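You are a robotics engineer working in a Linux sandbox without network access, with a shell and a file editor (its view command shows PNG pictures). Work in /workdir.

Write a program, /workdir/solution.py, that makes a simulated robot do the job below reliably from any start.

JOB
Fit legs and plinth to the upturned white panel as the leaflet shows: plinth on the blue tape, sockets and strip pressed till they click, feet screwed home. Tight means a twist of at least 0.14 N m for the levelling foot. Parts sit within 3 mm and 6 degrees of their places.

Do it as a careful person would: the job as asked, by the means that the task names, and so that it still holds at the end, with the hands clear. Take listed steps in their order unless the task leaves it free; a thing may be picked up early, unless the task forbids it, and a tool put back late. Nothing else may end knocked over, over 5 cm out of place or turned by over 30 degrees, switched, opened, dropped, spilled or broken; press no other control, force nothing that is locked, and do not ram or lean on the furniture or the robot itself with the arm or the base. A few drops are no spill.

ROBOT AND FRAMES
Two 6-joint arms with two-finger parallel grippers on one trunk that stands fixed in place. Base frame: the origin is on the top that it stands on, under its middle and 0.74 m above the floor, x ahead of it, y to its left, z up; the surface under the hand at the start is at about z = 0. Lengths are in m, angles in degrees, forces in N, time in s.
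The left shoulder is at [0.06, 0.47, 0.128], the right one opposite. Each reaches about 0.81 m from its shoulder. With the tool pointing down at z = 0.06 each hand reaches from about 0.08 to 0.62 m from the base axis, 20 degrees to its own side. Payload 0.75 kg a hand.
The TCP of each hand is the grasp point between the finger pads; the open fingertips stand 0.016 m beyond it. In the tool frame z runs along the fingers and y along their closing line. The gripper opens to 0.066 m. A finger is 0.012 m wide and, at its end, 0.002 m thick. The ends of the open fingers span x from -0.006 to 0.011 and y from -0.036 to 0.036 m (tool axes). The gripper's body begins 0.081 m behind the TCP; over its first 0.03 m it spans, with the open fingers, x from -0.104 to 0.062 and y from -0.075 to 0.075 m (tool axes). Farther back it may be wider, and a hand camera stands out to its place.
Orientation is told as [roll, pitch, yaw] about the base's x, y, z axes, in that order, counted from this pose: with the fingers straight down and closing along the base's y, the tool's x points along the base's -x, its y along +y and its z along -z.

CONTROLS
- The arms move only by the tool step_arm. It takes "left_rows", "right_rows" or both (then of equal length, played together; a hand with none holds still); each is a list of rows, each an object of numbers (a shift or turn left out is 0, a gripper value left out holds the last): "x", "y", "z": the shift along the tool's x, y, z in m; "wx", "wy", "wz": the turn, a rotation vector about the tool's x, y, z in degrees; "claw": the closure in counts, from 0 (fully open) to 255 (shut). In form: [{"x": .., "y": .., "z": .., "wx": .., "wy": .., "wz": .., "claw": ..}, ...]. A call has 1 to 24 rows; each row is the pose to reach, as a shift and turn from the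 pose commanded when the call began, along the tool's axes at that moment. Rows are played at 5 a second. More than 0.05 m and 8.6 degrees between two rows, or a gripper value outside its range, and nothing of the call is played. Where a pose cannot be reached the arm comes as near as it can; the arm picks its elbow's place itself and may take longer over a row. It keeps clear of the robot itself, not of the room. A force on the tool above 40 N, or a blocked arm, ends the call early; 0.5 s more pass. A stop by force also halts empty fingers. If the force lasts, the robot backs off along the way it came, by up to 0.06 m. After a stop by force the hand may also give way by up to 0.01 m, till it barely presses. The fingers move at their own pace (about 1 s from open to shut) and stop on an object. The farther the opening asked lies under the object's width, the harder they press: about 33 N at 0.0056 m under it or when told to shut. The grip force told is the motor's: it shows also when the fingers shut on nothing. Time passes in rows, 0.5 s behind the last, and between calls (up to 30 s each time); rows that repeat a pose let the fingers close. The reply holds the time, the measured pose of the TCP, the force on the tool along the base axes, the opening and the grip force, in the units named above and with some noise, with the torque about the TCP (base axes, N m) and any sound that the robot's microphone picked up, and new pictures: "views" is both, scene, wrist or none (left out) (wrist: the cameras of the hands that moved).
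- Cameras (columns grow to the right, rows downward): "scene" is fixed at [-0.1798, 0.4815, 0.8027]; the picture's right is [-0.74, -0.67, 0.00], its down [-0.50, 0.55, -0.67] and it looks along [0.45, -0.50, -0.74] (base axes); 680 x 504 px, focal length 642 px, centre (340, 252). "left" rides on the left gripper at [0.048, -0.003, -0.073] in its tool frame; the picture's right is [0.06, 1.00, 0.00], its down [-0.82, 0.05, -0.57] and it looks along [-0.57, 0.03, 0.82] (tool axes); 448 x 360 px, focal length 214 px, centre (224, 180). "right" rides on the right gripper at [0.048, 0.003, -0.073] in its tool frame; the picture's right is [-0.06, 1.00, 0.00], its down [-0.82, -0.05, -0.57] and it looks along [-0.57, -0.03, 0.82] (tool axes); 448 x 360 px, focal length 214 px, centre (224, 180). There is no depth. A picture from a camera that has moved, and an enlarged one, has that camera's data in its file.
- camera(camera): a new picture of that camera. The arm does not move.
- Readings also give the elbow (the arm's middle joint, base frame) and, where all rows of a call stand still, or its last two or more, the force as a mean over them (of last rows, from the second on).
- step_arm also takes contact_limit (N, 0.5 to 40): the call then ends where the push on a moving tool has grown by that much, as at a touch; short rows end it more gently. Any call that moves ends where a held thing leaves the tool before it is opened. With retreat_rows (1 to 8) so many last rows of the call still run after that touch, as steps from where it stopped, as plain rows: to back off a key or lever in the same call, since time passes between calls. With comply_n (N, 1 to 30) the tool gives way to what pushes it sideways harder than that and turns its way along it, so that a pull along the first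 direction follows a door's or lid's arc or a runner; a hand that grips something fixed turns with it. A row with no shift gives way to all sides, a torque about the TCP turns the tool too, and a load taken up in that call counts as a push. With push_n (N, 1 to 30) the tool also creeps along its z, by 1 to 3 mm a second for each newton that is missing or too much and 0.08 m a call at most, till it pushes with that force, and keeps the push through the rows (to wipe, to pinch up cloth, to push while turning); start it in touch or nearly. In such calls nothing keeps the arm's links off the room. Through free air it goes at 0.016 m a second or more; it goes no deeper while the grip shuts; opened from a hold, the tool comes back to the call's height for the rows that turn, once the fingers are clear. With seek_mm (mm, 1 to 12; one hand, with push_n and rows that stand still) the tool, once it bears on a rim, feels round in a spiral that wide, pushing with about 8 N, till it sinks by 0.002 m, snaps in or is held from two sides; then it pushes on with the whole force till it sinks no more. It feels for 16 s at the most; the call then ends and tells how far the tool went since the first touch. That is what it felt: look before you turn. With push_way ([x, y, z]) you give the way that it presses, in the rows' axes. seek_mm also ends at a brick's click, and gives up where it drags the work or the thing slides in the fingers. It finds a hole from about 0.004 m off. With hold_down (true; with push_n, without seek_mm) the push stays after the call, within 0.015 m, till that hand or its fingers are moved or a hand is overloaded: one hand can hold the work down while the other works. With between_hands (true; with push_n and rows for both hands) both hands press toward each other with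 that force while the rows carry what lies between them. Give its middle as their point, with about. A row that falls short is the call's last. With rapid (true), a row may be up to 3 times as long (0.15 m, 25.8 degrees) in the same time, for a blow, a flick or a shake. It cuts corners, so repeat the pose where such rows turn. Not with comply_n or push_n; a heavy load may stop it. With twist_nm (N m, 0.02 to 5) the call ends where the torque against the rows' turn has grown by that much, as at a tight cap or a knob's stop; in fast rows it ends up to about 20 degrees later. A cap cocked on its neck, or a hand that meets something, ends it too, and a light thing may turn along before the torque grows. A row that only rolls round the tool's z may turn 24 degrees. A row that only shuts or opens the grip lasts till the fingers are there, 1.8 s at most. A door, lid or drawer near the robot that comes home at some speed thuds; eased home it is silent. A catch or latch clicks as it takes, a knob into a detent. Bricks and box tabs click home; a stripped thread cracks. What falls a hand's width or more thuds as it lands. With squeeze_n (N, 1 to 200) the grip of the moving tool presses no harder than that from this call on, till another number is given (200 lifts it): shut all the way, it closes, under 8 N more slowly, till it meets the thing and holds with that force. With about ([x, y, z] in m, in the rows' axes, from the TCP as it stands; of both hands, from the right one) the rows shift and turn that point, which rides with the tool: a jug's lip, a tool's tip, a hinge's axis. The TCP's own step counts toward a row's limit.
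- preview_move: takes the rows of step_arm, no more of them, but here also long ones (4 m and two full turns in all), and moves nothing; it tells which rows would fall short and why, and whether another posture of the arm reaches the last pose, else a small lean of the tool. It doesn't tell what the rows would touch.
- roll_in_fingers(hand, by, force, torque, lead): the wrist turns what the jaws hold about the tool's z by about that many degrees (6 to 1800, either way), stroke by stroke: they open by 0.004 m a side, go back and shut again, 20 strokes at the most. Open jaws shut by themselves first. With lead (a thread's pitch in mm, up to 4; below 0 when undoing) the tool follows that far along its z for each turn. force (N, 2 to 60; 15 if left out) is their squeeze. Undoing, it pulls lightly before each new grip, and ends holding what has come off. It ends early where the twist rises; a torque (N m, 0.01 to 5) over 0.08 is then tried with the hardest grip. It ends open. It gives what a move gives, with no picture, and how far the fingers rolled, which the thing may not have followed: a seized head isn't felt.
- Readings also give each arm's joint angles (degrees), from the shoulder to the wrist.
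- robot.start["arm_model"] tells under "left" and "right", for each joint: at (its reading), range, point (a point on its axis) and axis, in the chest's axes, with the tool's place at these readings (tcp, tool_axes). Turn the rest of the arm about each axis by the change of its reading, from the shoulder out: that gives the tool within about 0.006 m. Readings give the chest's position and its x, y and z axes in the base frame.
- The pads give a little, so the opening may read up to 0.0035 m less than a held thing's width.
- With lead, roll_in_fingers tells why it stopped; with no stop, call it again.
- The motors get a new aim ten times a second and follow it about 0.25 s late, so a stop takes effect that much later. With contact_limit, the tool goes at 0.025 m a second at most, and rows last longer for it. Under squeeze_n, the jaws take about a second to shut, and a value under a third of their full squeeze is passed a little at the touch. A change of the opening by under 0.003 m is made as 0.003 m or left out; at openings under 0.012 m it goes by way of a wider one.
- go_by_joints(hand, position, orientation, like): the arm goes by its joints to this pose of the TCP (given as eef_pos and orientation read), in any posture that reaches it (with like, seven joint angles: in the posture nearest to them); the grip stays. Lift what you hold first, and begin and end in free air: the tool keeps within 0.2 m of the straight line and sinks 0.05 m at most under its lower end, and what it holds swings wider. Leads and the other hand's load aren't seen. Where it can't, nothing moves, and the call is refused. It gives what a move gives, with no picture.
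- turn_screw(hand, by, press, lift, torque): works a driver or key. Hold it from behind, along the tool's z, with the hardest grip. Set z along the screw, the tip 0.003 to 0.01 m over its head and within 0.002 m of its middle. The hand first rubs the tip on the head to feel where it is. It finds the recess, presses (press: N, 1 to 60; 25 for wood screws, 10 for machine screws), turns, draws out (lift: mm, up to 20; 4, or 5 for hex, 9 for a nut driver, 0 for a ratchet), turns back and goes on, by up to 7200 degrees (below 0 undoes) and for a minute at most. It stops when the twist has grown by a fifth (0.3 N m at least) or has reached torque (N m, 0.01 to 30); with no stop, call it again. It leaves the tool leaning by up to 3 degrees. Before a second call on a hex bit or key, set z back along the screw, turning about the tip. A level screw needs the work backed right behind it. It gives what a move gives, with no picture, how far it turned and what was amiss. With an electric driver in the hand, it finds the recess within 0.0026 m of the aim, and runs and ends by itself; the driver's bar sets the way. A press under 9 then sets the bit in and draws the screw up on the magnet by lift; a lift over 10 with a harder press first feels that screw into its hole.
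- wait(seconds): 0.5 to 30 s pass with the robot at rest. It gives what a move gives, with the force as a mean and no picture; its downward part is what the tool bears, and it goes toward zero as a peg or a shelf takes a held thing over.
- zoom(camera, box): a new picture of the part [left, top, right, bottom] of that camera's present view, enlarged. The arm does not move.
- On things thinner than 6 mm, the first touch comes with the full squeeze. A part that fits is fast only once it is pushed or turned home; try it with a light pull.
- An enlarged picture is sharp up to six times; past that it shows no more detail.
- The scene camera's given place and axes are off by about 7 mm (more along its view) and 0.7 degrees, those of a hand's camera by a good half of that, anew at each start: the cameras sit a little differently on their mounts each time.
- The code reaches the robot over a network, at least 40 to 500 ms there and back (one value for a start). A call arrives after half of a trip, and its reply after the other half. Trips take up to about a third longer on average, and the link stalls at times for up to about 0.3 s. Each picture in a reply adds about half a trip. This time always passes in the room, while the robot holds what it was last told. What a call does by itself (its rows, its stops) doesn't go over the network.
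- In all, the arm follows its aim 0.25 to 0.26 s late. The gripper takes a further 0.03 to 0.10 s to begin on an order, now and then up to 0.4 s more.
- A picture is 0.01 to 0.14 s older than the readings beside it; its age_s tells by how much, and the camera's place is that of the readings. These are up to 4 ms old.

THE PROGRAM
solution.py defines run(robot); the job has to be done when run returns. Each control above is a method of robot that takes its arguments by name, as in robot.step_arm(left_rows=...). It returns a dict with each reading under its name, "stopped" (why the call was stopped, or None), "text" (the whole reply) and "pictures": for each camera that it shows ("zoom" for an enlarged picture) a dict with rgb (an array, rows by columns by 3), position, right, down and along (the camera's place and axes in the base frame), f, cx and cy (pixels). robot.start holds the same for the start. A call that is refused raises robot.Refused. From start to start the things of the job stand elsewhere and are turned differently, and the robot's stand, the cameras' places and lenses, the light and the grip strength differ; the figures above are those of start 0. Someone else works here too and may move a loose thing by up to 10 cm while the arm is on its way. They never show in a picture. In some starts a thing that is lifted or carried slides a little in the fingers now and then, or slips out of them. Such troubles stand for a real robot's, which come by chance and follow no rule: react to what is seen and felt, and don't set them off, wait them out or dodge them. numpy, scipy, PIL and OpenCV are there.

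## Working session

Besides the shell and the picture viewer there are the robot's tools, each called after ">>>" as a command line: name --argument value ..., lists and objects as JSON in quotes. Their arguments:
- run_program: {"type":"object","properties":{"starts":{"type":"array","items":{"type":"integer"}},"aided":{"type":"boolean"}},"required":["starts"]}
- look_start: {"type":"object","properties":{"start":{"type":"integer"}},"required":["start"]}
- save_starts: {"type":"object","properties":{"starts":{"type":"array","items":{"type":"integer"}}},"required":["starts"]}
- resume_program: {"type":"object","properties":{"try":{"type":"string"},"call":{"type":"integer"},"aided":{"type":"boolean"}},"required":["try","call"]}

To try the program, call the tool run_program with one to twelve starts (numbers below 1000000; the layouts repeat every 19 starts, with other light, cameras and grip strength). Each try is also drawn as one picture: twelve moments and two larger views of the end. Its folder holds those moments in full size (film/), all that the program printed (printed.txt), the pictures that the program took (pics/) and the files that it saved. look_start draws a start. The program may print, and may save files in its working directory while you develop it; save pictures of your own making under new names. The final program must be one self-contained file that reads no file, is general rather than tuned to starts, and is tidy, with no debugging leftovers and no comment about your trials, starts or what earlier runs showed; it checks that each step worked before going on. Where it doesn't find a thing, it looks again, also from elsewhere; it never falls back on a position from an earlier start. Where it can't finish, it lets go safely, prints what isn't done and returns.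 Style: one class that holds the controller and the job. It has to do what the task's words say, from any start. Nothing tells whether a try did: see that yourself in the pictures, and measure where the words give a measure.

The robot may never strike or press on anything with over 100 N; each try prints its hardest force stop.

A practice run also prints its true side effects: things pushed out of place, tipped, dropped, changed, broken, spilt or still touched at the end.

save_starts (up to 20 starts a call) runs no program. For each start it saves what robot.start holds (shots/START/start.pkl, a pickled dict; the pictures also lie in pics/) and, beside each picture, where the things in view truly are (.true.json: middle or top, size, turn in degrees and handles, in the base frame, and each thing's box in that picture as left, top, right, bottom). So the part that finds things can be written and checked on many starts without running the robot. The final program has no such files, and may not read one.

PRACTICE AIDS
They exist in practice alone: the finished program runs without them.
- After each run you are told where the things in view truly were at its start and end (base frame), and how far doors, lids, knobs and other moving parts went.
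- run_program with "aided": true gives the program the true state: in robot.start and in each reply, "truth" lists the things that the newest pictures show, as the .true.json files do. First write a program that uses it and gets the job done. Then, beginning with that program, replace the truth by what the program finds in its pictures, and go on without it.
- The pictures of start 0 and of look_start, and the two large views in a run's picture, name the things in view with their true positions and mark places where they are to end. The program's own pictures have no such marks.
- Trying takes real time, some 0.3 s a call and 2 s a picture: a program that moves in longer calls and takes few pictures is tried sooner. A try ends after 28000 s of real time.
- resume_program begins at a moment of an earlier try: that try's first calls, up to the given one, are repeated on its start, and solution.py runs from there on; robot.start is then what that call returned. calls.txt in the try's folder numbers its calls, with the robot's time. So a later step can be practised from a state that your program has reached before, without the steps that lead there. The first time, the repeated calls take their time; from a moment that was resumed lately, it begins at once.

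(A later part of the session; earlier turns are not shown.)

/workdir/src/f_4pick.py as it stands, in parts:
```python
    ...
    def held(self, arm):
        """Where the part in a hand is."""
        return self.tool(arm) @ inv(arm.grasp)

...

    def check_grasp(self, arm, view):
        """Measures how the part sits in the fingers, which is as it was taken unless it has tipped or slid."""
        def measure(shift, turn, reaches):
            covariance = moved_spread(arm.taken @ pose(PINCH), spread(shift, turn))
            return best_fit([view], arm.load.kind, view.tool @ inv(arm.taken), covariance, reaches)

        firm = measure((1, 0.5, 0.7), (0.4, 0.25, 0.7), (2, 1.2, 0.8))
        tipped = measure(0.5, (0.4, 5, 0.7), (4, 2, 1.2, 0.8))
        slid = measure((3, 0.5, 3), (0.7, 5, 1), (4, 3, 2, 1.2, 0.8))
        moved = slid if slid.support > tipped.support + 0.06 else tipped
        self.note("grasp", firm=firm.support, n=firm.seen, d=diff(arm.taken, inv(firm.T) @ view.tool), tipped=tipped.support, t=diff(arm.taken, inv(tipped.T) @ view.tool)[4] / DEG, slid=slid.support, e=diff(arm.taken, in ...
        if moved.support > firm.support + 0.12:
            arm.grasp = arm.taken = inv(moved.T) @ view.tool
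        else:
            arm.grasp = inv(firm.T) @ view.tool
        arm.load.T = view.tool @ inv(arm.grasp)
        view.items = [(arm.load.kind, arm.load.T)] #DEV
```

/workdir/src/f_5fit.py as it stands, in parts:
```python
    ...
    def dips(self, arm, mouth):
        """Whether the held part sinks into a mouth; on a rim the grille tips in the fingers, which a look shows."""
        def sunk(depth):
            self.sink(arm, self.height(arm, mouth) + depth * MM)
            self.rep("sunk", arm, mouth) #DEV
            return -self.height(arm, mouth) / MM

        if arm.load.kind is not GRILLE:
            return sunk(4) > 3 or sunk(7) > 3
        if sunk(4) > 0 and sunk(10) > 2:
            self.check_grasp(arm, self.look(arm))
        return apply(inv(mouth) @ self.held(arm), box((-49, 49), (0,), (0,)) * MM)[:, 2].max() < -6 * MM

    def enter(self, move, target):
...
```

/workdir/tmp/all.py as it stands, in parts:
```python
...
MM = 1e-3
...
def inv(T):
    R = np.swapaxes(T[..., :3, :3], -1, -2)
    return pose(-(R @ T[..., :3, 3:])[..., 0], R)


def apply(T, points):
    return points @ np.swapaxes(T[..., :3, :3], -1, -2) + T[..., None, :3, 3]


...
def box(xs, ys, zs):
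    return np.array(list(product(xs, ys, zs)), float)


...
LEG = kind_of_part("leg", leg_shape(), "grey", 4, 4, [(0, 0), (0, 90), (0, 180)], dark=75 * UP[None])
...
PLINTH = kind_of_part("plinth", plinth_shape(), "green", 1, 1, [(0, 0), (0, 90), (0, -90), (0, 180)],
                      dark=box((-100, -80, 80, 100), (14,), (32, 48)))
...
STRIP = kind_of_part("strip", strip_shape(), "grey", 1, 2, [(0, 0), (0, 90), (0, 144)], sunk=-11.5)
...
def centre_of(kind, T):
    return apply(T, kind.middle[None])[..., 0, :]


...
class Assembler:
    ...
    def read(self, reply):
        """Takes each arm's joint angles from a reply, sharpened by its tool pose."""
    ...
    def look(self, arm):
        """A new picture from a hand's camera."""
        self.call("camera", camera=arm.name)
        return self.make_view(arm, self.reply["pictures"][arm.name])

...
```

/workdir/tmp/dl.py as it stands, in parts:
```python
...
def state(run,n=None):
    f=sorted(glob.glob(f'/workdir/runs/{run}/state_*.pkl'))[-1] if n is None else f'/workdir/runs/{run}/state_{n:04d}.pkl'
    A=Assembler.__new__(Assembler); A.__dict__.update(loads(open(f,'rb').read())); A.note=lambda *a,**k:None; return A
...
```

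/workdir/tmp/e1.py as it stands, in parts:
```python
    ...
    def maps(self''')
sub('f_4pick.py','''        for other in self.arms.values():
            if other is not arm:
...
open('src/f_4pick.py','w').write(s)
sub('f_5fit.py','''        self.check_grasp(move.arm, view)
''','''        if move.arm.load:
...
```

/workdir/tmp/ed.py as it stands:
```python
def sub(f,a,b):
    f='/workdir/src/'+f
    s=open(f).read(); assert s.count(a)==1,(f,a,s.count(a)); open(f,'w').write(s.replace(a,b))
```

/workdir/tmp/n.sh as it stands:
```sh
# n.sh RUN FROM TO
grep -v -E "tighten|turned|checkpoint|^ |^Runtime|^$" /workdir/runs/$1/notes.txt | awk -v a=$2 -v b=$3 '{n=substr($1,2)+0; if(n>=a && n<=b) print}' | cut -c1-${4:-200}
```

>>> run_program --starts '[48,49,50,51,52,53,54,55,56,57]'

```text
start 48: the program ran to its end; ended at 1487 s after 779 calls; force stops 0; side effects: none; picture: runs/033_start48/film.png
truly, at the start (base frame, m): slim unit floor panel middle [0.291, 0.016, 0.009], turned -96.0 degrees; square leg middle [0.256, 0.225, 0.06], turned -94.0 degrees; square leg middle [0.265, -0.182, 0.06], turned -90.0 degrees; square leg middle [0.262, 0.309, 0.06], turned -94.0 degrees; square leg middle [0.265, -0.266, 0.06], turned -90.0 degrees; red plinth collar middle [0.408, -0.182, 0.031], turned -90.0 degrees; red plinth collar middle [0.408, -0.266, 0.031], turned -90.0 degrees; notched green plinth middle [0.3, -0.356, 0.066], turned 0.0 degrees; vent grille middle [0.404, 0.258, 0.045], turned -94.0 degrees; leg socket middle [0.187, 0.229, 0.031], turned -94.0 degrees; levelling foot middle [0.326, 0.221, 0.021], turned -94.0 degrees; leg socket middle [0.195, -0.182, 0.031], turned -90.0 degrees; levelling foot middle [0.335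, -0.182, 0.021], turned -90.0 degrees; leg socket middle [0.192, 0.313, 0.031], turned -94.0 degrees; levelling foot middle [0.332, 0.304, 0.021], turned -94.0 degrees; leg socket middle [0.135, -0.201, 0.019], turned 82.0 degrees
truly, at the end (base frame, m): slim unit floor panel middle [0.291, 0.016, 0.009], turned -95.0 degrees; square leg middle [0.23, 0.112, 0.064], turned -96.0 degrees; square leg middle [0.213, -0.067, 0.064], turned -97.0 degrees; square leg middle [0.369, 0.099, 0.064], turned 173.0 degrees; square leg middle [0.352, -0.08, 0.064], turned -7.0 degrees; red plinth collar middle [0.207, -0.067, 0.055], turned -97.0 degrees; red plinth collar middle [0.223, 0.113, 0.055], turned -96.0 degrees; notched green plinth middle [0.186, 0.026, 0.062], turned -95.0 degrees; vent grille middle [0.182, 0.026, 0.083], turned -95.0 degrees; leg socket middle [0.229, 0.112, 0.027], turned -95.0 degrees; levelling foot middle [0.369, 0.099, 0.1], turned -113.0 degrees; leg socket middle [0.213, -0.067, 0.027], turned -95.0 degrees; levelling foot middle [0.352, -0.08, 0.101], turned -82.0 degrees; leg socket middle [0.369, 0.099, 0.027], turned -95.0 degrees; levelling foot middle [0.23, 0.112, 0.1], turned -129.0 degrees; leg socket middle [0.352, -0.08, 0.027], turned 85.0 degrees
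The plinth stands 2.8 mm from its place.
The plinth stands 0.4 mm from its place.
All parts are fitted.

start 49: the program ran to its end; ended at 1639 s after 798 calls; force stops 0; side effects: none; picture: runs/033_start49/film.png
truly, at the start (base frame, m): slim unit floor panel middle [0.279, -0.02, 0.009], turned 175.0 degrees; square leg middle [0.303, 0.171, 0.06], turned -92.0 degrees; square leg middle [0.323, -0.231, 0.06], turned -90.0 degrees; square leg middle [0.306, 0.255, 0.06], turned -92.0 degrees; square leg middle [0.323, -0.315, 0.06], turned -90.0 degrees; red plinth collar middle [0.467, -0.231, 0.031], turned -90.0 degrees; red plinth collar middle [0.467, -0.315, 0.031], turned -90.0 degrees; notched green plinth middle [0.358, -0.405, 0.066], turned 0.0 degrees; vent grille middle [0.449, 0.208, 0.045], turned -92.0 degrees; leg socket middle [0.233, 0.173, 0.031], turned -92.0 degrees; levelling foot middle [0.373, 0.168, 0.021], turned -92.0 degrees; leg socket middle [0.253, -0.231, 0.031], turned -90.0 degrees; levelling foot middle [0.393, -0.231, 0.021], turned -90.0 degrees; leg socket middle [0.236, 0.257, 0.031], turned -92.0 degrees; levelling foot middle [0.376, 0.252, 0.021], turned -92.0 degrees; leg socket middle [0.168, -0.322, 0.019], turned 115.0 degrees
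truly, at the end (base frame, m): slim unit floor panel middle [0.277, -0.02, 0.009], turned 175.0 degrees; square leg middle [0.373, 0.042, 0.064], turned -95.0 degrees; square leg middle [0.361, -0.097, 0.064], turned -6.0 degrees; square leg middle [0.194, 0.057, 0.064], turned 174.0 degrees; square leg middle [0.182, -0.082, 0.064], turned -95.0 degrees; notched green plinth middle [0.285, 0.086, 0.062], turned 175.0 degrees; vent grille middle [0.286, 0.089, 0.083], turned -5.0 degrees; levelling foot middle [0.373, 0.042, 0.1], turned -123.0 degrees; leg socket middle [0.182, -0.082, 0.027], turned -5.0 degrees; levelling foot middle [0.361, -0.097, 0.1], turned -65.0 degrees; levelling foot middle [0.194, 0.057, 0.1], turned -119.0 degrees; leg socket middle [0.361, -0.097, 0.027], turned 175.0 degrees; levelling foot middle [0.182, -0.082, 0.1], turned 25.0 degrees; plinth sealing strip middle [0.286, 0.09, 0.107], turned -5.0 degrees; pink polishing cloth middle [0.378, 0.508, 0.016], its own corners [[0.252, 0.471, 0.002], [0.348, 0.525, 0.001], [0.47, 0.617, 0.001], [0.434, 0.442, 0.001]], 24% lying open; right leg parts board middle [0.358, -0.319, 0.018], turned -90.0 degrees
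Setback: the socket slipped out of the fingers
Setback: no leg can be reached
The plinth stands 1.0 mm from its place.
All parts are fitted.

start 50: the program ran to its end; ended at 1765 s after 818 calls; force stops 0; side effects: none; picture: runs/033_start50/film.png
truly, at the start (base frame, m): slim unit floor panel middle [0.277, -0.027, 0.009], turned -90.0 degrees; square leg middle [0.308, 0.165, 0.06], turned -87.0 degrees; square leg middle [0.315, -0.232, 0.06], turned -90.0 degrees; square leg middle [0.303, 0.248, 0.06], turned -87.0 degrees; square leg middle [0.315, -0.316, 0.06], turned -90.0 degrees; red plinth collar middle [0.458, -0.232, 0.031], turned -90.0 degrees; red plinth collar middle [0.458, -0.316, 0.031], turned -90.0 degrees; notched green plinth middle [0.35, -0.406, 0.066], turned 0.0 degrees; vent grille middle [0.45, 0.215, 0.045], turned -87.0 degrees; leg socket middle [0.238, 0.16, 0.031], turned -87.0 degrees; levelling foot middle [0.378, 0.169, 0.021], turned -87.0 degrees; leg socket middle [0.166, -0.219, 0.019], turned -146.0 degrees; levelling foot middle [0.385, -0.232, 0.021], turned -90.0 degrees; leg socket middle [0.233, 0.244, 0.031], turned -87.0 degrees; levelling foot middle [0.373, 0.253, 0.021], turned -87.0 degrees; leg socket middle [0.245, -0.316, 0.031], turned -90.0 degrees
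truly, at the end (base frame, m): slim unit floor panel middle [0.277, -0.027, 0.009], turned -91.0 degrees; square leg middle [0.348, 0.062, 0.064], turned -93.0 degrees; square leg middle [0.346, -0.118, 0.064], turned -1.0 degrees; square leg middle [0.207, 0.064, 0.064], turned 180.0 degrees; square leg middle [0.205, -0.116, 0.064], turned -1.0 degrees; red plinth collar middle [0.198, -0.117, 0.055], turned -91.0 degrees; red plinth collar middle [0.2, 0.063, 0.055], turned -90.0 degrees; notched green plinth middle [0.169, -0.026, 0.062], turned -90.0 degrees; vent grille middle [0.165, -0.025, 0.083], turned -90.0 degrees; leg socket middle [0.208, 0.063, 0.027], turned -90.0 degrees; levelling foot middle [0.348, 0.062, 0.1], turned -151.0 degrees; leg socket middle [0.206, -0.117, 0.027], turned 89.0 degrees; levelling foot middle [0.346, -0.118, 0.1], turned -51.0 degrees; leg socket middle [0.348, 0.062, 0.027], turned 89.0 degrees; levelling foot middle [0.207, 0.064, 0.1], turned -110.0 degrees; leg socket middle [0.346, -0.118, 0.027], turned 90.0 degrees
Setback: the grille sticks on its way in
The plinth stands 2.1 mm from its place.
The plinth stands 1.2 mm from its place.
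All parts are fitted.

start 51: the program ran to its end; ended at 1800 s after 808 calls; force stops 0; side effects: none; picture: runs/033_start51/film.png
truly, at the start (base frame, m): slim unit floor panel middle [0.323, -0.039, 0.009], turned -92.0 degrees; square leg middle [0.31, 0.181, 0.06], turned -88.0 degrees; square leg middle [0.315, -0.232, 0.06], turned -90.0 degrees; square leg middle [0.307, 0.265, 0.06], turned -88.0 degrees; square leg middle [0.315, -0.316, 0.06], turned -90.0 degrees; red plinth collar middle [0.458, -0.232, 0.031], turned -90.0 degrees; red plinth collar middle [0.458, -0.316, 0.031], turned -90.0 degrees; notched green plinth middle [0.35, -0.406, 0.066], turned 0.0 degrees; vent grille middle [0.454, 0.228, 0.045], turned -88.0 degrees; leg socket middle [0.24, 0.179, 0.031], turned -88.0 degrees; levelling foot middle [0.38, 0.184, 0.021], turned -88.0 degrees; levelling foot middle [0.385, -0.232, 0.021], turned -90.0 degrees; leg socket middle [0.237, 0.263, 0.031], turned -88.0 degrees; levelling foot middle [0.377, 0.268, 0.021], turned -88.0 degrees; leg socket middle [0.172, -0.336, 0.018], turned -76.0 degrees; levelling foot middle [0.385, -0.316, 0.021], turned -90.0 degrees
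truly, at the end (base frame, m): slim unit floor panel middle [0.318, -0.04, 0.009], turned -93.0 degrees; square leg middle [0.253, 0.054, 0.064], turned -94.0 degrees; square leg middle [0.383, -0.134, 0.064], turned -6.0 degrees; square leg middle [0.393, 0.046, 0.064], turned 176.0 degrees; red plinth collar middle [0.246, 0.055, 0.055], turned -94.0 degrees; notched green plinth middle [0.213, -0.033, 0.062], turned -93.0 degrees; vent grille middle [0.209, -0.033, 0.083], turned -93.0 degrees; leg socket middle [0.254, 0.054, 0.027], turned -93.0 degrees; levelling foot middle [0.393, 0.046, 0.1], turned -125.0 degrees; leg socket middle [0.243, -0.126, 0.027], turned -94.0 degrees; leg socket middle [0.393, 0.046, 0.027], turned -93.0 degrees; levelling foot middle [0.253, 0.054, 0.1], turned -114.0 degrees; leg socket middle [0.383, -0.134, 0.027], turned 86.0 degrees; levelling foot middle [0.244, -0.126, 0.1], turned 5.0 degrees; plinth sealing strip middle [0.209, -0.033, 0.107], turned -93.0 degrees; pink polishing cloth middle [0.378, 0.507, 0.016], its own corners [[0.252, 0.471, 0.002], [0.348, 0.524, 0.001], [0.471, 0.617, 0.001], [0.434, 0.442, 0.001]], 24% lying open
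Setback: the socket is not where it was
The plinth stands 1.6 mm from its place.
The plinth stands 0.4 mm from its place.
All parts are fitted.

start 52: the program ran to its end; ended at 1290 s after 682 calls; force stops 0; side effects: none; picture: runs/033_start52/film.png
truly, at the start (base frame, m): slim unit floor panel middle [0.338, -0.026, 0.009], turned -91.0 degrees; square leg middle [0.309, 0.172, 0.06], turned -89.0 degrees; square leg middle [0.315, -0.232, 0.06], turned -90.0 degrees; square leg middle [0.308, 0.256, 0.06], turned -89.0 degrees; square leg middle [0.315, -0.316, 0.06], turned -90.0 degrees; red plinth collar middle [0.458, -0.232, 0.031], turned -90.0 degrees; red plinth collar middle [0.458, -0.316, 0.031], turned -90.0 degrees; notched green plinth middle [0.35, -0.406, 0.066], turned 0.0 degrees; vent grille middle [0.453, 0.215, 0.045], turned -89.0 degrees; leg socket middle [0.239, 0.171, 0.031], turned -89.0 degrees; levelling foot middle [0.379, 0.172, 0.021], turned -89.0 degrees; leg socket middle [0.245, -0.232, 0.031], turned -90.0 degrees; levelling foot middle [0.385, -0.232, 0.021], turned -90.0 degrees; leg socket middle [0.238, 0.255, 0.031], turned -89.0 degrees; levelling foot middle [0.378, 0.256, 0.021], turned -89.0 degrees; leg socket middle [0.168, -0.302, 0.019], turned -93.0 degrees
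truly, at the end (base frame, m): slim unit floor panel middle [0.336, -0.025, 0.009], turned -91.0 degrees; square leg middle [0.265, -0.114, 0.064], turned -2.0 degrees; square leg middle [0.405, -0.116, 0.064], turned -1.0 degrees; notched green plinth middle [0.228, -0.024, 0.062], turned -90.0 degrees; vent grille middle [0.224, -0.024, 0.083], turned -90.0 degrees; levelling foot middle [0.406, 0.064, 0.1], turned -101.0 degrees; levelling foot middle [0.405, -0.116, 0.1], turned -74.0 degrees; levelling foot middle [0.266, 0.066, 0.1], turned -107.0 degrees; leg socket middle [0.405, -0.116, 0.027], turned -90.0 degrees; levelling foot middle [0.265, -0.114, 0.1], turned 21.0 degrees; plinth sealing strip middle [0.224, -0.024, 0.107], turned -90.0 degrees; pink polishing cloth middle [0.378, 0.507, 0.016], its own corners [[0.252, 0.471, 0.002], [0.348, 0.524, 0.001], [0.471, 0.617, 0.001], [0.434, 0.442, 0.001]], 24% lying open; right leg parts board middle [0.35, -0.32, 0.018], turned -90.0 degrees; left leg parts board middle [0.343, 0.26, 0.02], turned -89.0 degrees; orange crew t-shirt middle [0.602, 0.462, 0.044], its own corners (two of the hem, then the upper outer ends) [[0.508, 0.455, 0.004], [0.613, 0.481, 0.002], [0.521, 0.334, 0.012], [0.533, 0.522, 0.001]], the middle of its top edge [0.712, 0.431, 0.004], 12% lying open
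The plinth stands 1.2 mm from its place.
All parts are fitted.

start 53: the program ran to its end; ended at 1692 s after 827 calls; force stops 0; side effects: none; picture: runs/033_start53/film.png
truly, at the start (base frame, m): slim unit floor panel middle [0.352, -0.019, 0.009], turned 177.0 degrees; square leg middle [0.315, 0.172, 0.06], turned -90.0 degrees; square leg middle [0.315, -0.232, 0.06], turned -90.0 degrees; square leg middle [0.315, 0.256, 0.06], turned -90.0 degrees; square leg middle [0.315, -0.316, 0.06], turned -90.0 degrees; red plinth collar middle [0.458, -0.232, 0.031], turned -90.0 degrees; red plinth collar middle [0.458, -0.316, 0.031], turned -90.0 degrees; notched green plinth middle [0.35, -0.406, 0.066], turned 0.0 degrees; vent grille middle [0.46, 0.214, 0.045], turned -90.0 degrees; leg socket middle [0.245, 0.172, 0.031], turned -90.0 degrees; levelling foot middle [0.385, 0.172, 0.021], turned -90.0 degrees; leg socket middle [0.165, -0.324, 0.019], turned 111.0 degrees; levelling foot middle [0.385, -0.232, 0.021], turned -90.0 degrees; leg socket middle [0.245, 0.256, 0.031], turned -90.0 degrees; levelling foot middle [0.385, 0.256, 0.021], turned -90.0 degrees; leg socket middle [0.245, -0.316, 0.031], turned -90.0 degrees
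truly, at the end (base frame, m): slim unit floor panel middle [0.351, -0.017, 0.009], turned 177.0 degrees; square leg middle [0.265, 0.057, 0.064], turned -93.0 degrees; square leg middle [0.258, -0.083, 0.064], turned -4.0 degrees; square leg middle [0.445, 0.049, 0.064], turned -93.0 degrees; square leg middle [0.438, -0.092, 0.064], turned -5.0 degrees; notched green plinth middle [0.358, 0.09, 0.062], turned 177.0 degrees; vent grille middle [0.358, 0.094, 0.083], turned -3.0 degrees; levelling foot middle [0.265, 0.057, 0.1], turned -135.0 degrees; leg socket middle [0.258, -0.083, 0.027], turned 177.0 degrees; levelling foot middle [0.438, -0.092, 0.101], turned -69.0 degrees; levelling foot middle [0.445, 0.049, 0.1], turned -124.0 degrees; leg socket middle [0.438, -0.092, 0.027], turned 177.0 degrees; levelling foot middle [0.258, -0.083, 0.101], turned 10.0 degrees; plinth sealing strip middle [0.358, 0.094, 0.107], turned -3.0 degrees; pink polishing cloth middle [0.378, 0.507, 0.016], its own corners [[0.252, 0.471, 0.002], [0.348, 0.524, 0.001], [0.471, 0.617, 0.001], [0.434, 0.442, 0.001]], 24% lying open; right leg parts board middle [0.35, -0.32, 0.018], turned -90.0 degrees
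Setback: the panel was not found
The plinth stands 1.1 mm from its place.
All parts are fitted.

start 54: the program ran to its end; ended at 1541 s after 798 calls; force stops 0; side effects: none; picture: runs/033_start54/film.png
truly, at the start (base frame, m): slim unit floor panel middle [0.33, -0.03, 0.009], turned -90.0 degrees; square leg middle [0.325, 0.155, 0.06], turned -90.0 degrees; square leg middle [0.313, -0.237, 0.06], turned -93.0 degrees; square leg middle [0.325, 0.239, 0.06], turned -90.0 degrees; square leg middle [0.309, -0.32, 0.06], turned -93.0 degrees; red plinth collar middle [0.457, -0.243, 0.031], turned -93.0 degrees; red plinth collar middle [0.453, -0.327, 0.031], turned -93.0 degrees; notched green plinth middle [0.34, -0.412, 0.066], turned -3.0 degrees; vent grille middle [0.47, 0.197, 0.045], turned -90.0 degrees; leg socket middle [0.255, 0.155, 0.031], turned -90.0 degrees; levelling foot middle [0.395, 0.155, 0.021], turned -90.0 degrees; leg socket middle [0.243, -0.233, 0.031], turned -93.0 degrees; levelling foot middle [0.383, -0.24, 0.021], turned -93.0 degrees; leg socket middle [0.255, 0.239, 0.031], turned -90.0 degrees; levelling foot middle [0.395, 0.239, 0.021], turned -90.0 degrees; leg socket middle [0.17, -0.263, 0.018], turned 95.0 degrees
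truly, at the end (base frame, m): slim unit floor panel middle [0.33, -0.029, 0.009], turned -90.0 degrees; square leg middle [0.259, 0.061, 0.064], turned -89.0 degrees; square leg middle [0.399, 0.062, 0.064], turned 180.0 degrees; square leg middle [0.4, -0.118, 0.064], turned 0.0 degrees; notched green plinth middle [0.224, -0.029, 0.062], turned -89.0 degrees; vent grille middle [0.221, -0.03, 0.083], turned -89.0 degrees; levelling foot middle [0.259, 0.061, 0.1], turned -87.0 degrees; levelling foot middle [0.4, -0.118, 0.101], turned -70.0 degrees; leg socket middle [0.399, 0.062, 0.027], turned -90.0 degrees; levelling foot middle [0.399, 0.062, 0.1], turned -112.0 degrees; leg socket middle [0.4, -0.118, 0.027], turned 91.0 degrees; levelling foot middle [0.26, -0.119, 0.1], turned -93.0 degrees; plinth sealing strip middle [0.22, -0.029, 0.107], turned -89.0 degrees; pink polishing cloth middle [0.378, 0.508, 0.016], its own corners [[0.252, 0.471, 0.002], [0.348, 0.525, 0.001], [0.47, 0.617, 0.001], [0.434, 0.442, 0.001]], 24% lying open; right leg parts board middle [0.344, -0.326, 0.018], turned -93.0 degrees; left leg parts board middle [0.36, 0.243, 0.02], turned -90.0 degrees
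The plinth stands 1.5 mm from its place.
The plinth stands 1.4 mm from its place.
The plinth stands 0.5 mm from its place.
All parts are fitted.

start 55: the program ran to its end; ended at 1449 s after 785 calls; force stops 0; side effects: none; picture: runs/033_start55/film.png
truly, at the start (base frame, m): slim unit floor panel middle [0.348, -0.088, 0.009], turned -92.0 degrees; square leg middle [0.318, 0.125, 0.06], turned -90.0 degrees; square leg middle [0.315, -0.282, 0.06], turned -90.0 degrees; square leg middle [0.318, 0.209, 0.06], turned -90.0 degrees; square leg middle [0.315, -0.366, 0.06], turned -90.0 degrees; red plinth collar middle [0.458, -0.282, 0.031], turned -90.0 degrees; red plinth collar middle [0.458, -0.366, 0.031], turned -90.0 degrees; notched green plinth middle [0.35, -0.456, 0.066], turned 0.0 degrees; vent grille middle [0.463, 0.167, 0.045], turned -90.0 degrees; leg socket middle [0.248, 0.125, 0.031], turned -90.0 degrees; levelling foot middle [0.388, 0.125, 0.021], turned -90.0 degrees; leg socket middle [0.245, -0.282, 0.031], turned -90.0 degrees; levelling foot middle [0.385, -0.282, 0.021], turned -90.0 degrees; leg socket middle [0.27, 0.363, 0.024], turned 96.0 degrees; levelling foot middle [0.388, 0.209, 0.021], turned -90.0 degrees; leg socket middle [0.177, -0.375, 0.019], turned -115.0 degrees
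truly, at the end (base frame, m): slim unit floor panel middle [0.343, -0.089, 0.009], turned -92.0 degrees; square leg middle [0.276, 0.003, 0.064], turned -91.0 degrees; square leg middle [0.416, -0.001, 0.064], turned 177.0 degrees; square leg middle [0.41, -0.182, 0.064], turned -3.0 degrees; red plinth collar middle [0.263, -0.177, 0.055], turned -91.0 degrees; red plinth collar middle [0.269, 0.003, 0.055], turned -91.0 degrees; notched green plinth middle [0.237, -0.086, 0.062], turned -92.0 degrees; vent grille middle [0.233, -0.085, 0.083], turned -92.0 degrees; leg socket middle [0.276, 0.003, 0.027], turned -92.0 degrees; levelling foot middle [0.276, 0.003, 0.1], turned -148.0 degrees; leg socket middle [0.27, -0.177, 0.027], turned -92.0 degrees; levelling foot middle [0.41, -0.182, 0.1], turned -78.0 degrees; leg socket middle [0.416, -0.001, 0.027], turned -93.0 degrees; levelling foot middle [0.416, -0.001, 0.101], turned 23.0 degrees; leg socket middle [0.41, -0.181, 0.027], turned -93.0 degrees; levelling foot middle [0.27, -0.177, 0.101], turned -83.0 degrees
Setback: the grille does not sit in its place
The plinth stands 1.0 mm from its place.
All parts are fitted.

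start 56: the program ran to its end; ended at 1598 s after 743 calls; force stops 0; side effects: none; picture: runs/033_start56/film.png
truly, at the start (base frame, m): slim unit floor panel middle [0.348, -0.021, 0.009], turned -90.0 degrees; square leg middle [0.315, 0.172, 0.06], turned -90.0 degrees; square leg middle [0.315, -0.232, 0.06], turned -90.0 degrees; square leg middle [0.315, 0.256, 0.06], turned -90.0 degrees; square leg middle [0.315, -0.316, 0.06], turned -90.0 degrees; red plinth collar middle [0.459, -0.232, 0.031], turned -90.0 degrees; red plinth collar middle [0.459, -0.316, 0.031], turned -90.0 degrees; notched green plinth middle [0.35, -0.406, 0.066], turned 0.0 degrees; vent grille middle [0.46, 0.214, 0.045], turned -90.0 degrees; levelling foot middle [0.385, 0.172, 0.021], turned -90.0 degrees; leg socket middle [0.173, -0.269, 0.018], turned 124.0 degrees; levelling foot middle [0.385, -0.232, 0.021], turned -90.0 degrees; leg socket middle [0.245, 0.256, 0.031], turned -90.0 degrees; levelling foot middle [0.385, 0.256, 0.021], turned -90.0 degrees; leg socket middle [0.167, -0.326, 0.019], turned -137.0 degrees; levelling foot middle [0.385, -0.316, 0.021], turned -90.0 degrees
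truly, at the end (base frame, m): slim unit floor panel middle [0.345, -0.021, 0.009], turned -90.0 degrees; square leg middle [0.275, 0.069, 0.064], turned -90.0 degrees; square leg middle [0.275, -0.111, 0.064], turned -90.0 degrees; square leg middle [0.416, 0.068, 0.064], turned 178.0 degrees; square leg middle [0.415, -0.112, 0.064], turned -1.0 degrees; red plinth collar middle [0.268, -0.111, 0.055], turned -90.0 degrees; red plinth collar middle [0.268, 0.07, 0.055], turned -90.0 degrees; notched green plinth middle [0.239, -0.021, 0.062], turned -90.0 degrees; vent grille middle [0.234, -0.021, 0.083], turned -90.0 degrees; leg socket middle [0.276, 0.069, 0.027], turned -90.0 degrees; levelling foot middle [0.416, 0.068, 0.1], turned -96.0 degrees; leg socket middle [0.275, -0.111, 0.027], turned 91.0 degrees; levelling foot middle [0.415, -0.112, 0.1], turned -66.0 degrees; leg socket middle [0.416, 0.068, 0.027], turned -90.0 degrees; levelling foot middle [0.275, 0.069, 0.1], turned -109.0 degrees; leg socket middle [0.415, -0.112, 0.027], turned 89.0 degrees
The plinth stands 1.7 mm from its place.
The plinth stands 0.9 mm from its place.
All parts are fitted.

start 57: the program ran to its end; ended at 1556 s after 807 calls; force stops 0; side effects: none; picture: runs/033_start57/film.png
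truly, at the start (base frame, m): slim unit floor panel middle [0.298, 0.009, 0.009], turned -90.0 degrees; square leg middle [0.264, 0.209, 0.06], turned -89.0 degrees; square leg middle [0.262, -0.185, 0.06], turned -89.0 degrees; square leg middle [0.262, 0.293, 0.06], turned -89.0 degrees; square leg middle [0.263, -0.269, 0.06], turned -89.0 degrees; red plinth collar middle [0.405, -0.183, 0.031], turned -89.0 degrees; red plinth collar middle [0.407, -0.267, 0.031], turned -89.0 degrees; notched green plinth middle [0.299, -0.359, 0.066], turned 1.0 degrees; vent grille middle [0.408, 0.255, 0.045], turned -89.0 degrees; leg socket middle [0.194, 0.207, 0.031], turned -89.0 degrees; levelling foot middle [0.334, 0.211, 0.021], turned -89.0 degrees; leg socket middle [0.192, -0.186, 0.031], turned -89.0 degrees; levelling foot middle [0.332, -0.184, 0.021], turned -89.0 degrees; leg socket middle [0.192, 0.291, 0.031], turned -89.0 degrees; levelling foot middle [0.332, 0.295, 0.021], turned -89.0 degrees; leg socket middle [0.119, -0.212, 0.018], turned -61.0 degrees
truly, at the end (base frame, m): slim unit floor panel middle [0.295, 0.009, 0.009], turned -91.0 degrees; square leg middle [0.226, 0.1, 0.064], turned -91.0 degrees; square leg middle [0.224, -0.081, 0.064], turned -91.0 degrees; square leg middle [0.365, 0.098, 0.064], turned -92.0 degrees; square leg middle [0.364, -0.082, 0.064], turned -93.0 degrees; red plinth collar middle [0.218, -0.08, 0.055], turned -91.0 degrees; red plinth collar middle [0.22, 0.1, 0.055], turned -91.0 degrees; notched green plinth middle [0.189, 0.01, 0.062], turned -90.0 degrees; vent grille middle [0.186, 0.01, 0.083], turned -90.0 degrees; leg socket middle [0.226, 0.099, 0.027], turned -90.0 degrees; levelling foot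 middle [0.365, 0.098, 0.1], turned -126.0 degrees; levelling foot middle [0.364, -0.082, 0.101], turned -80.0 degrees; leg socket middle [0.366, 0.098, 0.027], turned -91.0 degrees; levelling foot middle [0.226, 0.1, 0.1], turned -127.0 degrees; leg socket middle [0.364, -0.082, 0.027], turned 89.0 degrees; levelling foot middle [0.224, -0.081, 0.1], turned -65.0 degrees
Setback: the collar is not where it was
The plinth stands 2.4 mm from its place.
The plinth stands 0.7 mm from its place.
All parts are fitted.
```

```bash
cd /workdir; ls runs/033_start50 | grep -v state_; for r in 50 55; do echo == $r; n=$(grep SETBACK runs/033_start$r/notes.txt | head -1 | sed 's/^\[\([0-9]*\).*/\1/'); bash tmp/n.sh 033_start$r $((n-22)) $((n+85)) 170 | grep -v -E "panel support|hostraw|align" | head -40; done; echo == 49; bash tmp/n.sh 033_start49 0 400 150 | grep -E "MOVE|SETBACK|parts"
```

```text
calls.txt
film
film.png
log.pkl
notes.txt
pics
printed.txt
solution.py
== 50
[579 0s] sits support=0.88 n=85 off=[-0.1 -0.9  0.  -0.2  0.  -0.1]
[579 0s] MOVE grille cost=3.18 arm=left at=[447.7 213.9  21.8] to=[163.5 -25.4  60. ] stop=False
[583 0s] host support=0.86 n=213 off=[-0.5 -0.7  0.  -0.1  0.  -0. ]
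[585 0s] pick look merit=0.98 moved=[-1.3 -0.4 -1.9  0.2  0.   0. ]
[589 1202s] gripped width=15.0 miss=[ 0.3 -0.4  0.6 -0.2  0.1  0. ]
[592 0s] grasp firm=0.88 n=75 d=[ 0.3  0.2  0.4  0.   0.  -0. ] tipped=0.87 t=0.36 slid=0.91 e=[-2.3  0.3  0.2  0.  -1.   0. ]
[592 0s] host support=0.92 n=53 off=[-0.7 -0.4  0.  -0.2  0.   0.1]
[596 1217s] hover at=[-0.1  0.1 46.9 -0.2  0.3 -0. ] F=[-1.   3.5 -3.1] width=15.0
[597 1220s] sunk at=[ 0.3 -0.1 -3.2 -0.2 -0.  -0. ] F=[  0.7 -12.3   6.1] width=15.0
[598 1222s] sunk at=[-0.1 -0.5 -5.9 -0.3 -0.2 -0.1] F=[-0.9 -1.4  3. ] width=15.0
[599 0s] grasp firm=0.77 n=72 d=[-1.  -0.  -0.3 -0.1 -0.  -0.2] tipped=0.86 t=-2.24 slid=0.9 e=[-0.3  0.2  1.1  0.  -3.4  0.3]
[600 1226s] down at=[-2.  -0.  23.  -0.4  2.2 -0.1] F=[ 0.1 -1.2 18.8] width=15.0
[601 1230s] SETBACK why=Traceback (most recent call last):
[604 0s] grasp firm=0.33 n=74 d=[-0.2  0.   0.   0.  -0.  -0.1] tipped=0.35 t=-0.39 slid=0.36 e=[-0.4 -0.  -0.9 -0.  -2.5 -0.1]
[606 1240s] set down at=[ 0.  -1.4  8.7 -0.4  0.5 -0.1] F=[1.6 0.2 0.7] width=15.0
[611 1248s] set down at=[ 0.3 -0.8  7.1 -0.4  0.1 -0.2] F=[-3.2  2.4 -1.3] width=15.0
[660 1368s] track support=0.77 n=3175 off=[ 0.2  0.2 -0.2  0.   0.1  0.1]
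[660 1368s] parts n=17 p=strip 0.81 grille 0.91
[660 1368s] MOVE grille cost=3.41 arm=left at=[448.4 214.7  22. ] to=[163.1 -25.7  60. ] stop=False
[663 0s] host support=0.86 n=212 off=[-1.6 -0.8 -0.1 -0.1 -0.   0. ]
[665 0s] pick look merit=0.9 moved=[-1.8 -0.1 -2.5  0.   0.  -0. ]
[668 1410s] gripped width=15.0 miss=[-0.1  0.1  0.8 -0.   0.1  0.1]
[671 0s] grasp firm=0.89 n=72 d=[ 0.1 -0.3  0.7 -0.   0.  -0.2] tipped=0.89 t=1.38 slid=0.92 e=[-1.6 -0.1  0.7 -0.3  1.9 -0. ]
[671 0s] host support=0.92 n=53 off=[-1.7 -0.7 -0.1 -0.2 -0.   0. ]
[682 1437s] hover at=[-0.1 -0.4 44.9 -0.3  0.2 -0.1] F=[ 1.9 -9.9  3. ] width=15.0
[683 1439s] sunk at=[-0.9 -0.1 -9.2 -0.1 -0.5 -0.2] F=[ 1.1 -8.8  0.6] width=15.0
[684 1441s] sunk at=[ -0.8  -0.6 -13.4  -0.1  -0.9  -0.2] F=[ 0.   1.2 -2.5] width=15.0
[685 0s] grasp firm=0.88 n=70 d=[ 0.3 -0.2  0.5 -0.   0.   0.2] tipped=0.85 t=1.1 slid=0.89 e=[-0.8 -0.2  1.4  0.   0.1  0.1]
[686 1445s] down at=[-1.2 -0.3 -1.9 -0.1  0.5  0.1] F=[ 1.3 -6.8  1.9] width=15.0
== 55
[642 1129s] hover at=[-1.3  0.2 50.3 -0.7  0.5  0.4] F=[ 0.8 -0.9 -0.9] width=14.9
[643 1132s] sunk at=[ 0.2  0.3 -3.1 -0.5 -0.2  0.3] F=[-0.6  0.3 -1.5] width=14.9
[644 1134s] sunk at=[ 0.   0.6 -5.2 -0.4 -0.5  0.3] F=[-0.1 -0.6  1.3] width=14.9
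[645 0s] grasp firm=0.62 n=79 d=[-0.6 -0.2 -0.3 -0.  -0.  -0.3] tipped=0.87 t=-3.2 slid=0.88 e=[ 0.8  0.  -0.1 -0.1 -3.4 -0. ]
[647 0s] grasp firm=0.87 n=71 d=[ 0.4  0.   0.   0.  -0.  -0. ] tipped=0.87 t=0.14 slid=0.87 e=[-0.1  0.   0.4  0.  -0.   0. ]
[647 0s] host support=0.0 n=0 off=[ 2.2 -0.8  0.2  0.2  0.   0.1]
[654 1147s] hover at=[-2.9  0.8 49.7 -0.9  0.2  0.3] F=[ 1.  -3.9  0.5] width=14.9
[655 1149s] sunk at=[ 0.1  0.3 -3.5 -0.6 -0.4  0.3] F=[-0.7  1.6 -2.7] width=14.9
[656 1151s] sunk at=[  1.2   0.5 -11.   -0.5  -1.2   0.2] F=[ 1.3 -3.5 -0.2] width=14.9
[657 0s] grasp firm=0.88 n=71 d=[ 0.1 -0.   0.1 -0.   0.  -0. ] tipped=0.88 t=-0.14 slid=0.88 e=[ 0.4  0.  -0.  -0.  -0.1 -0. ]
[658 1155s] down at=[ 0.5 -0.9 -2.4 -0.1 -0.2 -0. ] F=[ 3.  -6.7  1.9] width=14.9
[661 0s] sits support=0.87 n=108 off=[ 5.9 -1.3 -2.  -0.3  0.2  0.5]
[661 0s] SETBACK why=Traceback (most recent call last):
[708 1261s] track support=0.7 n=3130 off=[-0.3 -0.4  0.1  0.  -0.   0.6]
[708 1261s] parts n=17 p=strip 0.74 grille 0.84
[708 1261s] MOVE strip cost=2.34 arm=left at=[362.5 301.1  33.4] to=[238.8 -86.2  99. ] stop=False
[710 0s] host support=0.83 n=126 off=[ 2.1 -1.2  0.2  0.3  0.  -0. ]
[712 0s] pick look merit=0.95 moved=[ 0.3  0.8 -0.8  0.   0.   0.1]
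[716 1300s] gripped width=20.2 miss=[-0.5 -0.3 -0.3 -0.   0.1 -0. ]
[719 0s] grasp firm=0.84 n=71 d=[-0.   0.2  0.  -0.   0.   0.1] tipped=0.84 t=0.23 slid=0.85 e=[-0.1  0.2  0.4 -0.1  0.4  0. ]
[719 0s] host support=0.69 n=21 off=[ 1.9 -1.   0.2  0.2  0.  -0.3]
[729 1324s] hover at=[-0.2  0.4  9.3  0.2  0.6  0. ] F=[-2.2  4.3 -3.7] width=20.2
[730 1326s] sunk at=[-0.   0.3 -6.3  0.4 -0.2 -0. ] F=[  3.5 -10.    2.4] width=20.2
[731 1327s] down at=[ 0.1  0.   0.1 -0.2  0.2 -0.1] F=[ 3.2 -6.3  2.8] width=20.2
[732 1328s] press 12 at=[ 1.  -0.2 -0.3 -0.3  0.  -0.1] F=[ 1.4 -3.5 11.6] width=20.2
[733 1330s] step_arm stop=None text=['heard: snap']
[733 1330s] press 17 at=[ 2.1  0.2 -1.3 -0.7 -0.4 -0.2] F=[-1.7  0.8  9.2] width=20.2
[737 0s] sits support=0.79 n=132 off=[ 1.2 -0.5 -0.3  0.   0.3 -0.3]
== 49
[84 102s] parts n=17 p=plinth 0.64 strip 0.86 grille 0.88 collar 0.88 collar 0.88 leg 0.92 leg 0.77 leg 0.74 leg 0.74 socket 0.82 socket 0.82 socket 0
[84 102s] MOVE socket cost=0.52 arm=left at=[232.8 173.8  21.6] to=[195.   58.6  18. ] stop=False
[96 155s] SETBACK why=^^^^^^^^^^^^^^^^^^^^^^^^^^^^^^^^^^^^^^^^^^^^^^^^^^^^^^^^^^^^^^^^^^^
[144 264s] parts n=17 p=plinth 0.60 strip 0.83 grille 0.88 collar 0.88 collar 0.86 leg 0.93 leg 0.80 leg 0.71 leg 0.65 socket 0.82 socket 0.82 socket 
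[144 264s] MOVE socket cost=0.54 arm=left at=[205.3  50.8  28.3] to=[195.   58.6  18. ] stop=False
[168 0s] MOVE socket cost=0.68 arm=right at=[ 252.6 -229.3   22.3] to=[182.6 -81.2  18. ] stop=False
[194 0s] MOVE socket cost=1.06 arm=left at=[235.7 258.   21.9] to=[374.1  42.4  18. ] stop=False
[216 0s] MOVE socket cost=1.6 arm=right at=[ 166.9 -320.5   10.2] to=[361.3 -96.9  18. ] stop=False
[241 0s] MOVE leg cost=0.58 arm=right at=[ 322.7 -229.5   21.6] to=[361.2 -95.9  26. ] stop=False
[262 0s] MOVE leg cost=0.62 arm=left at=[302.7 171.4  21.8] to=[373.   43.7  26. ] stop=False
[282 0s] MOVE leg cost=0.93 arm=left at=[305.5 255.6  22. ] to=[193.4  58.3  26. ] stop=False
[299 0s] SETBACK why=Traceback (most recent call last):
[348 701s] parts n=17 p=plinth 0.76 strip 0.81 grille 0.87 collar 0.89 collar 0.84 leg 0.76 foot 0.86 foot 0.82 foot 0.80 foot 0.75
[348 701s] MOVE leg cost=1.53 arm=right at=[ 322.4 -313.5   21. ] to=[181.6 -81.3  26. ] stop=False
[367 0s] MOVE collar cost=2.26 arm=right at=[ 473.  -229.5   21.5] to=[193.3  58.6  46. ] stop=False
[386 0s] MOVE collar cost=4.41 arm=right at=[ 472.7 -313.6   22.1] to=[372.9  43.4  46. ] stop=False
```

```bash
cd /workdir; for r in runs/032_* runs/033_*; do awk '/MOVE grille/{p=1} /MOVE strip/{p=0} p' $r/notes.txt | grep -E "sunk|down|grasp" | sed -E 's/.*sunk at=\[ *([-0-9.]+) +([-0-9.]+) +([-0-9.]+).*/\3/; s/.*down at=\[ *([-0-9.]+) +([-0-9.]+) +([-0-9.]+).*/DOWN \3 |/; s/.*firm=([0-9.]+).*tipped=([0-9.]+) t=([-0-9.]+).*/(\1 \2 \3)/' | tr '\n' ' '; echo; done; cat > tmp/r3.py <<'E'
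exec(open('tmp/dl.py').read())
np.set_printoptions(precision=1,suppress=True,linewidth=200)
for n in (299,348):
    A=state('033_start49',n)
    for p in A.parts:
        if not p.slot and p.kind in (LEG,PLINTH,STRIP): print(n,p.kind.name,round(p.merit,2),centre_of(p.kind,p.T)*1000,p.T[:3,2].round(2),p.T[:3,0].round(2))
E
export OMP_NUM_THREADS=1 OPENBLAS_NUM_THREADS=1; python3 tmp/r3.py
```

```text
(0.85 0.83 -1.63) -2.7 -8.1 (0.67 0.74 -3.36) (0.89 0.9 -0.43) -6.9 -11.3 (0.88 0.89 -0.13) DOWN 0.2 | 
(0.84 0.87 0.43) -7.6 -13.6 (0.86 0.85 0.23) DOWN 0.8 | 
(0.79 0.86 2.19) -4.1 -8.1 (0.71 0.71 -0.17) (0.92 0.91 -0.3) -5.4 -13.8 (0.93 0.93 -0.43) DOWN -1.1 | 
(0.86 0.81 -0.8) -7.1 -13.2 (0.6 0.64 7.75) DOWN 2. | 
(0.51 0.66 -5.92) 0.9 (0.53 0.53 -6.44) 0.3 (0.76 0.8 -1.03) -5.7 -10.8 (0.89 0.9 0.38) DOWN -0.1 | 
(0.85 0.69 0.57) -3.5 -15.5 (0.82 0.63 0.24) DOWN -1.1 | 
(0.85 0.85 0.95) -7.8 -15. (0.88 0.89 0.88) DOWN 0.2 | 
(0.83 0.9 2.15) -3.9 -5.8 (0.82 0.84 -0.58) (0.75 0.76 -4.2) 1.4 (0.91 0.9 -0.2) -4.2 -6. (0.89 0.9 -1.51) (0.84 0.85 -4.87) -6.1 -6. (0.74 0.9 -2.36) (0.88 0.89 -0.34) -4.4 -6.2 (0.81 0.88 -1.65) (0.81 0.9 -1.83) -8. -12.5 (0.83 0.88 -1.79) DOWN 3.9 | (0.89 0.91 1.71) -1. -12.5 (0.89 0.9 -0.89) DOWN -1.3 | 
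(0.78 0.76 1.42) -7.3 -12.6 (0.89 0.82 1.26) DOWN -0.3 | 
(0.74 0.85 2.44) -4. -11.8 (0.84 0.85 2.39) DOWN -2.7 | 
(0.9 0.9 -0.01) -5.1 -10.6 (0.89 0.89 0.19) DOWN -0.4 | 
(0.88 0.87 0.36) -3.2 -5.9 (0.77 0.86 -2.24) DOWN 23. | (0.33 0.35 -0.39) DOWN 8.7 | DOWN 7.1 | (0.89 0.89 1.38) -9.2 -13.4 (0.88 0.85 1.1) DOWN -1.9 | 
(0.87 0.84 0.66) -6.7 -11.2 (0.85 0.86 0.71) DOWN -0.4 | 
(0.87 0.88 0.5) -1.3 -6.2 (0.71 0.87 -5.14) (0.88 0.89 -0.25) -0.9 -13.2 (0.88 0.9 -0.49) DOWN -0.3 | 
(0.73 0.76 1.19) -1.4 -5.4 (0.67 0.7 -5.27) (0.63 0.75 -7.05) -5. -5.9 (0.59 0.67 -4.56) (0.6 0.72 -6.08) -4.2 -7. (0.57 0.65 -4.04) (0.68 0.71 -0.5) -5.7 -10.1 (0.85 0.85 0.44) DOWN -0.5 | 
(0.86 0.89 1.04) -5.6 -12.4 (0.94 0.92 0.38) DOWN 0.2 | 
(0.86 0.86 -0.18) -3.6 -5.4 (0.77 0.82 -3.44) (0.84 0.84 -0.58) -3.1 -5.2 (0.62 0.87 -3.2) (0.87 0.87 0.14) -3.5 -11. (0.88 0.88 -0.14) DOWN -2.4 | 
(0.84 0.84 0.62) -8.3 -14.4 (0.87 0.87 0.61) DOWN 0.3 | 
(0.88 0.84 1.88) -0.3 -4.1 (0.74 0.89 7.14) (0.85 0.84 0.03) -5.7 -13.8 (0.9 0.91 -3.73) DOWN -0.9 | 
299 plinth 0.6 [ 357.4 -403.5   66.3] [-0.  0.  1.] [ 1. -0.  0.]
299 strip 0.83 [344.  348.3  40.4] [ 0. -0.  1.] [-1.  0.  0.]
299 leg 0.65 [422.8 343.9  20.1] [ 1.  -0.1  0.1] [0.  1.  0.2]
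348 plinth 0.76 [ 357.6 -403.7   66.1] [-0. -0.  1.] [ 1. -0.  0.]
348 strip 0.81 [344.1 348.2  40.8] [ 0. -0.  1.] [-1.  0.  0.]
348 leg 0.76 [ 322.4 -313.6   58.5] [-0. -0.  1.] [ 1. -0.  0.]
```

```bash
cd /workdir; python3 - <<'E'
import sys; sys.path.insert(0,'tmp')
from ed import sub
sub('f_5fit.py','''        if sunk(4) > 0 and sunk(10) > 2:
            self.check_grasp(arm, self.look(arm))
        return apply(inv(mouth) @ self.held(arm), box((-49, 49), (0,), (0,)) * MM)[:, 2].max() < -6 * MM
''','''        if sunk(4) > -1 and sunk(10) > 2:
            self.check_grasp(arm, self.look(arm), 0.05)
        return apply(inv(mouth) @ self.held(arm), box((-49, 49), (0,), (0,)) * MM)[:, 2].max() < -8 * MM
''')
sub('f_4pick.py','''    def check_grasp(self, arm, view):
        """Measures how the part sits in the fingers, which is as it was taken unless it has tipped or slid."""
''','''    def check_grasp(self, arm, view, margin=0.12):
        """Measures how the part sits in the fingers: as it was taken, unless tipped or slid fits better by a margin."""
''')
sub('f_4pick.py','firm.support + 0.12:','firm.support + margin:')
E
bash tmp/n.sh 033_start53 0 200 200 | head; cat tmp/t12.py
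```

```text
[84 118s] SETBACK why=Traceback (most recent call last):
[168 242s] parts n=17 p=plinth 0.85 strip 0.77 grille 0.84 collar 0.91 collar 0.91 leg 0.83 leg 0.82 leg 0.84 leg 0.69 socket 0.84 socket 0.82 socket 0.84 socket 0.79 foot 0.84 foot 0.83 foot 0.80 foo
[168 242s] MOVE socket cost=0.78 arm=left at=[242.9 174.7  21.5] to=[264.8  59.3  18. ] stop=False
[170 0s] pick look merit=0.93 moved=[-0.1 -0.3  0.6  0.  -0.1 -0. ]
[173 283s] gripped width=34.7 miss=[ 0.2 -0.2 -0.4  0.3  0.  -0.1]
[177 0s] grasp firm=0.82 n=153 d=[-0.2 -0.2 -0.5 -0.  -0.   0.3] tipped=0.82 t=-0.12 slid=0.82 e=[-0.1 -0.2 -0.7 -0.1 -0.2  0.3]
[177 0s] panel support=0.93 n=131 off=[ 0.   0.  -0.1  0.  -0.   0. ]
[179 0s] grasp firm=0.81 n=154 d=[-0.3 -0.2 -0.4 -0.  -0.1  0.3] tipped=0.81 t=-0.3 slid=0.81 e=[-0.2 -0.2 -0.6 -0.  -0.4  0.4]
[179 0s] panel support=0.97 n=80 off=[ 0.1  0.2 -0.5 -0.   0.  -0. ]
[182 302s] align miss=0.58 nudges=3
exec(open('tmp/dl.py').read())
np.set_printoptions(precision=2,suppress=True,linewidth=200)
for run in sys.argv[1:]:
    n0=int(sorted(glob.glob(f'runs/{run}/state_*.pkl'))[0][-8:-4]); log,views=load(run,lambda n:n<=n0)
    A=state(run,n0); old=A.panel; A.arms={v.arm.name:v.arm for v in views}; olde={k:a.errors.copy() for k,a in A.arms.items()}
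    f0=A.find_panel
    def fp(views):
        t=time.time(); r=f0(views); print(run,'%.1fs'%(time.time()-t),[sum(m.view.arm is a for m in r[1] if m) for a in A.arms.values()],end=' '); return r
    A.find_panel=fp
    try: A.calibrate(views)
    except Exception as e: print(e); continue
    print('support %.2f'%fit(views, PANEL, A.panel, spread(1, 0.2), (1.5,)).support, diff(old,A.panel)*U, [round(np.abs((a.errors-olde[k])[:6]).max()/DEG,2) for k,a in A.arms.items()], [a.offset/DEG for a in A.arms.values()],flush=True)
```

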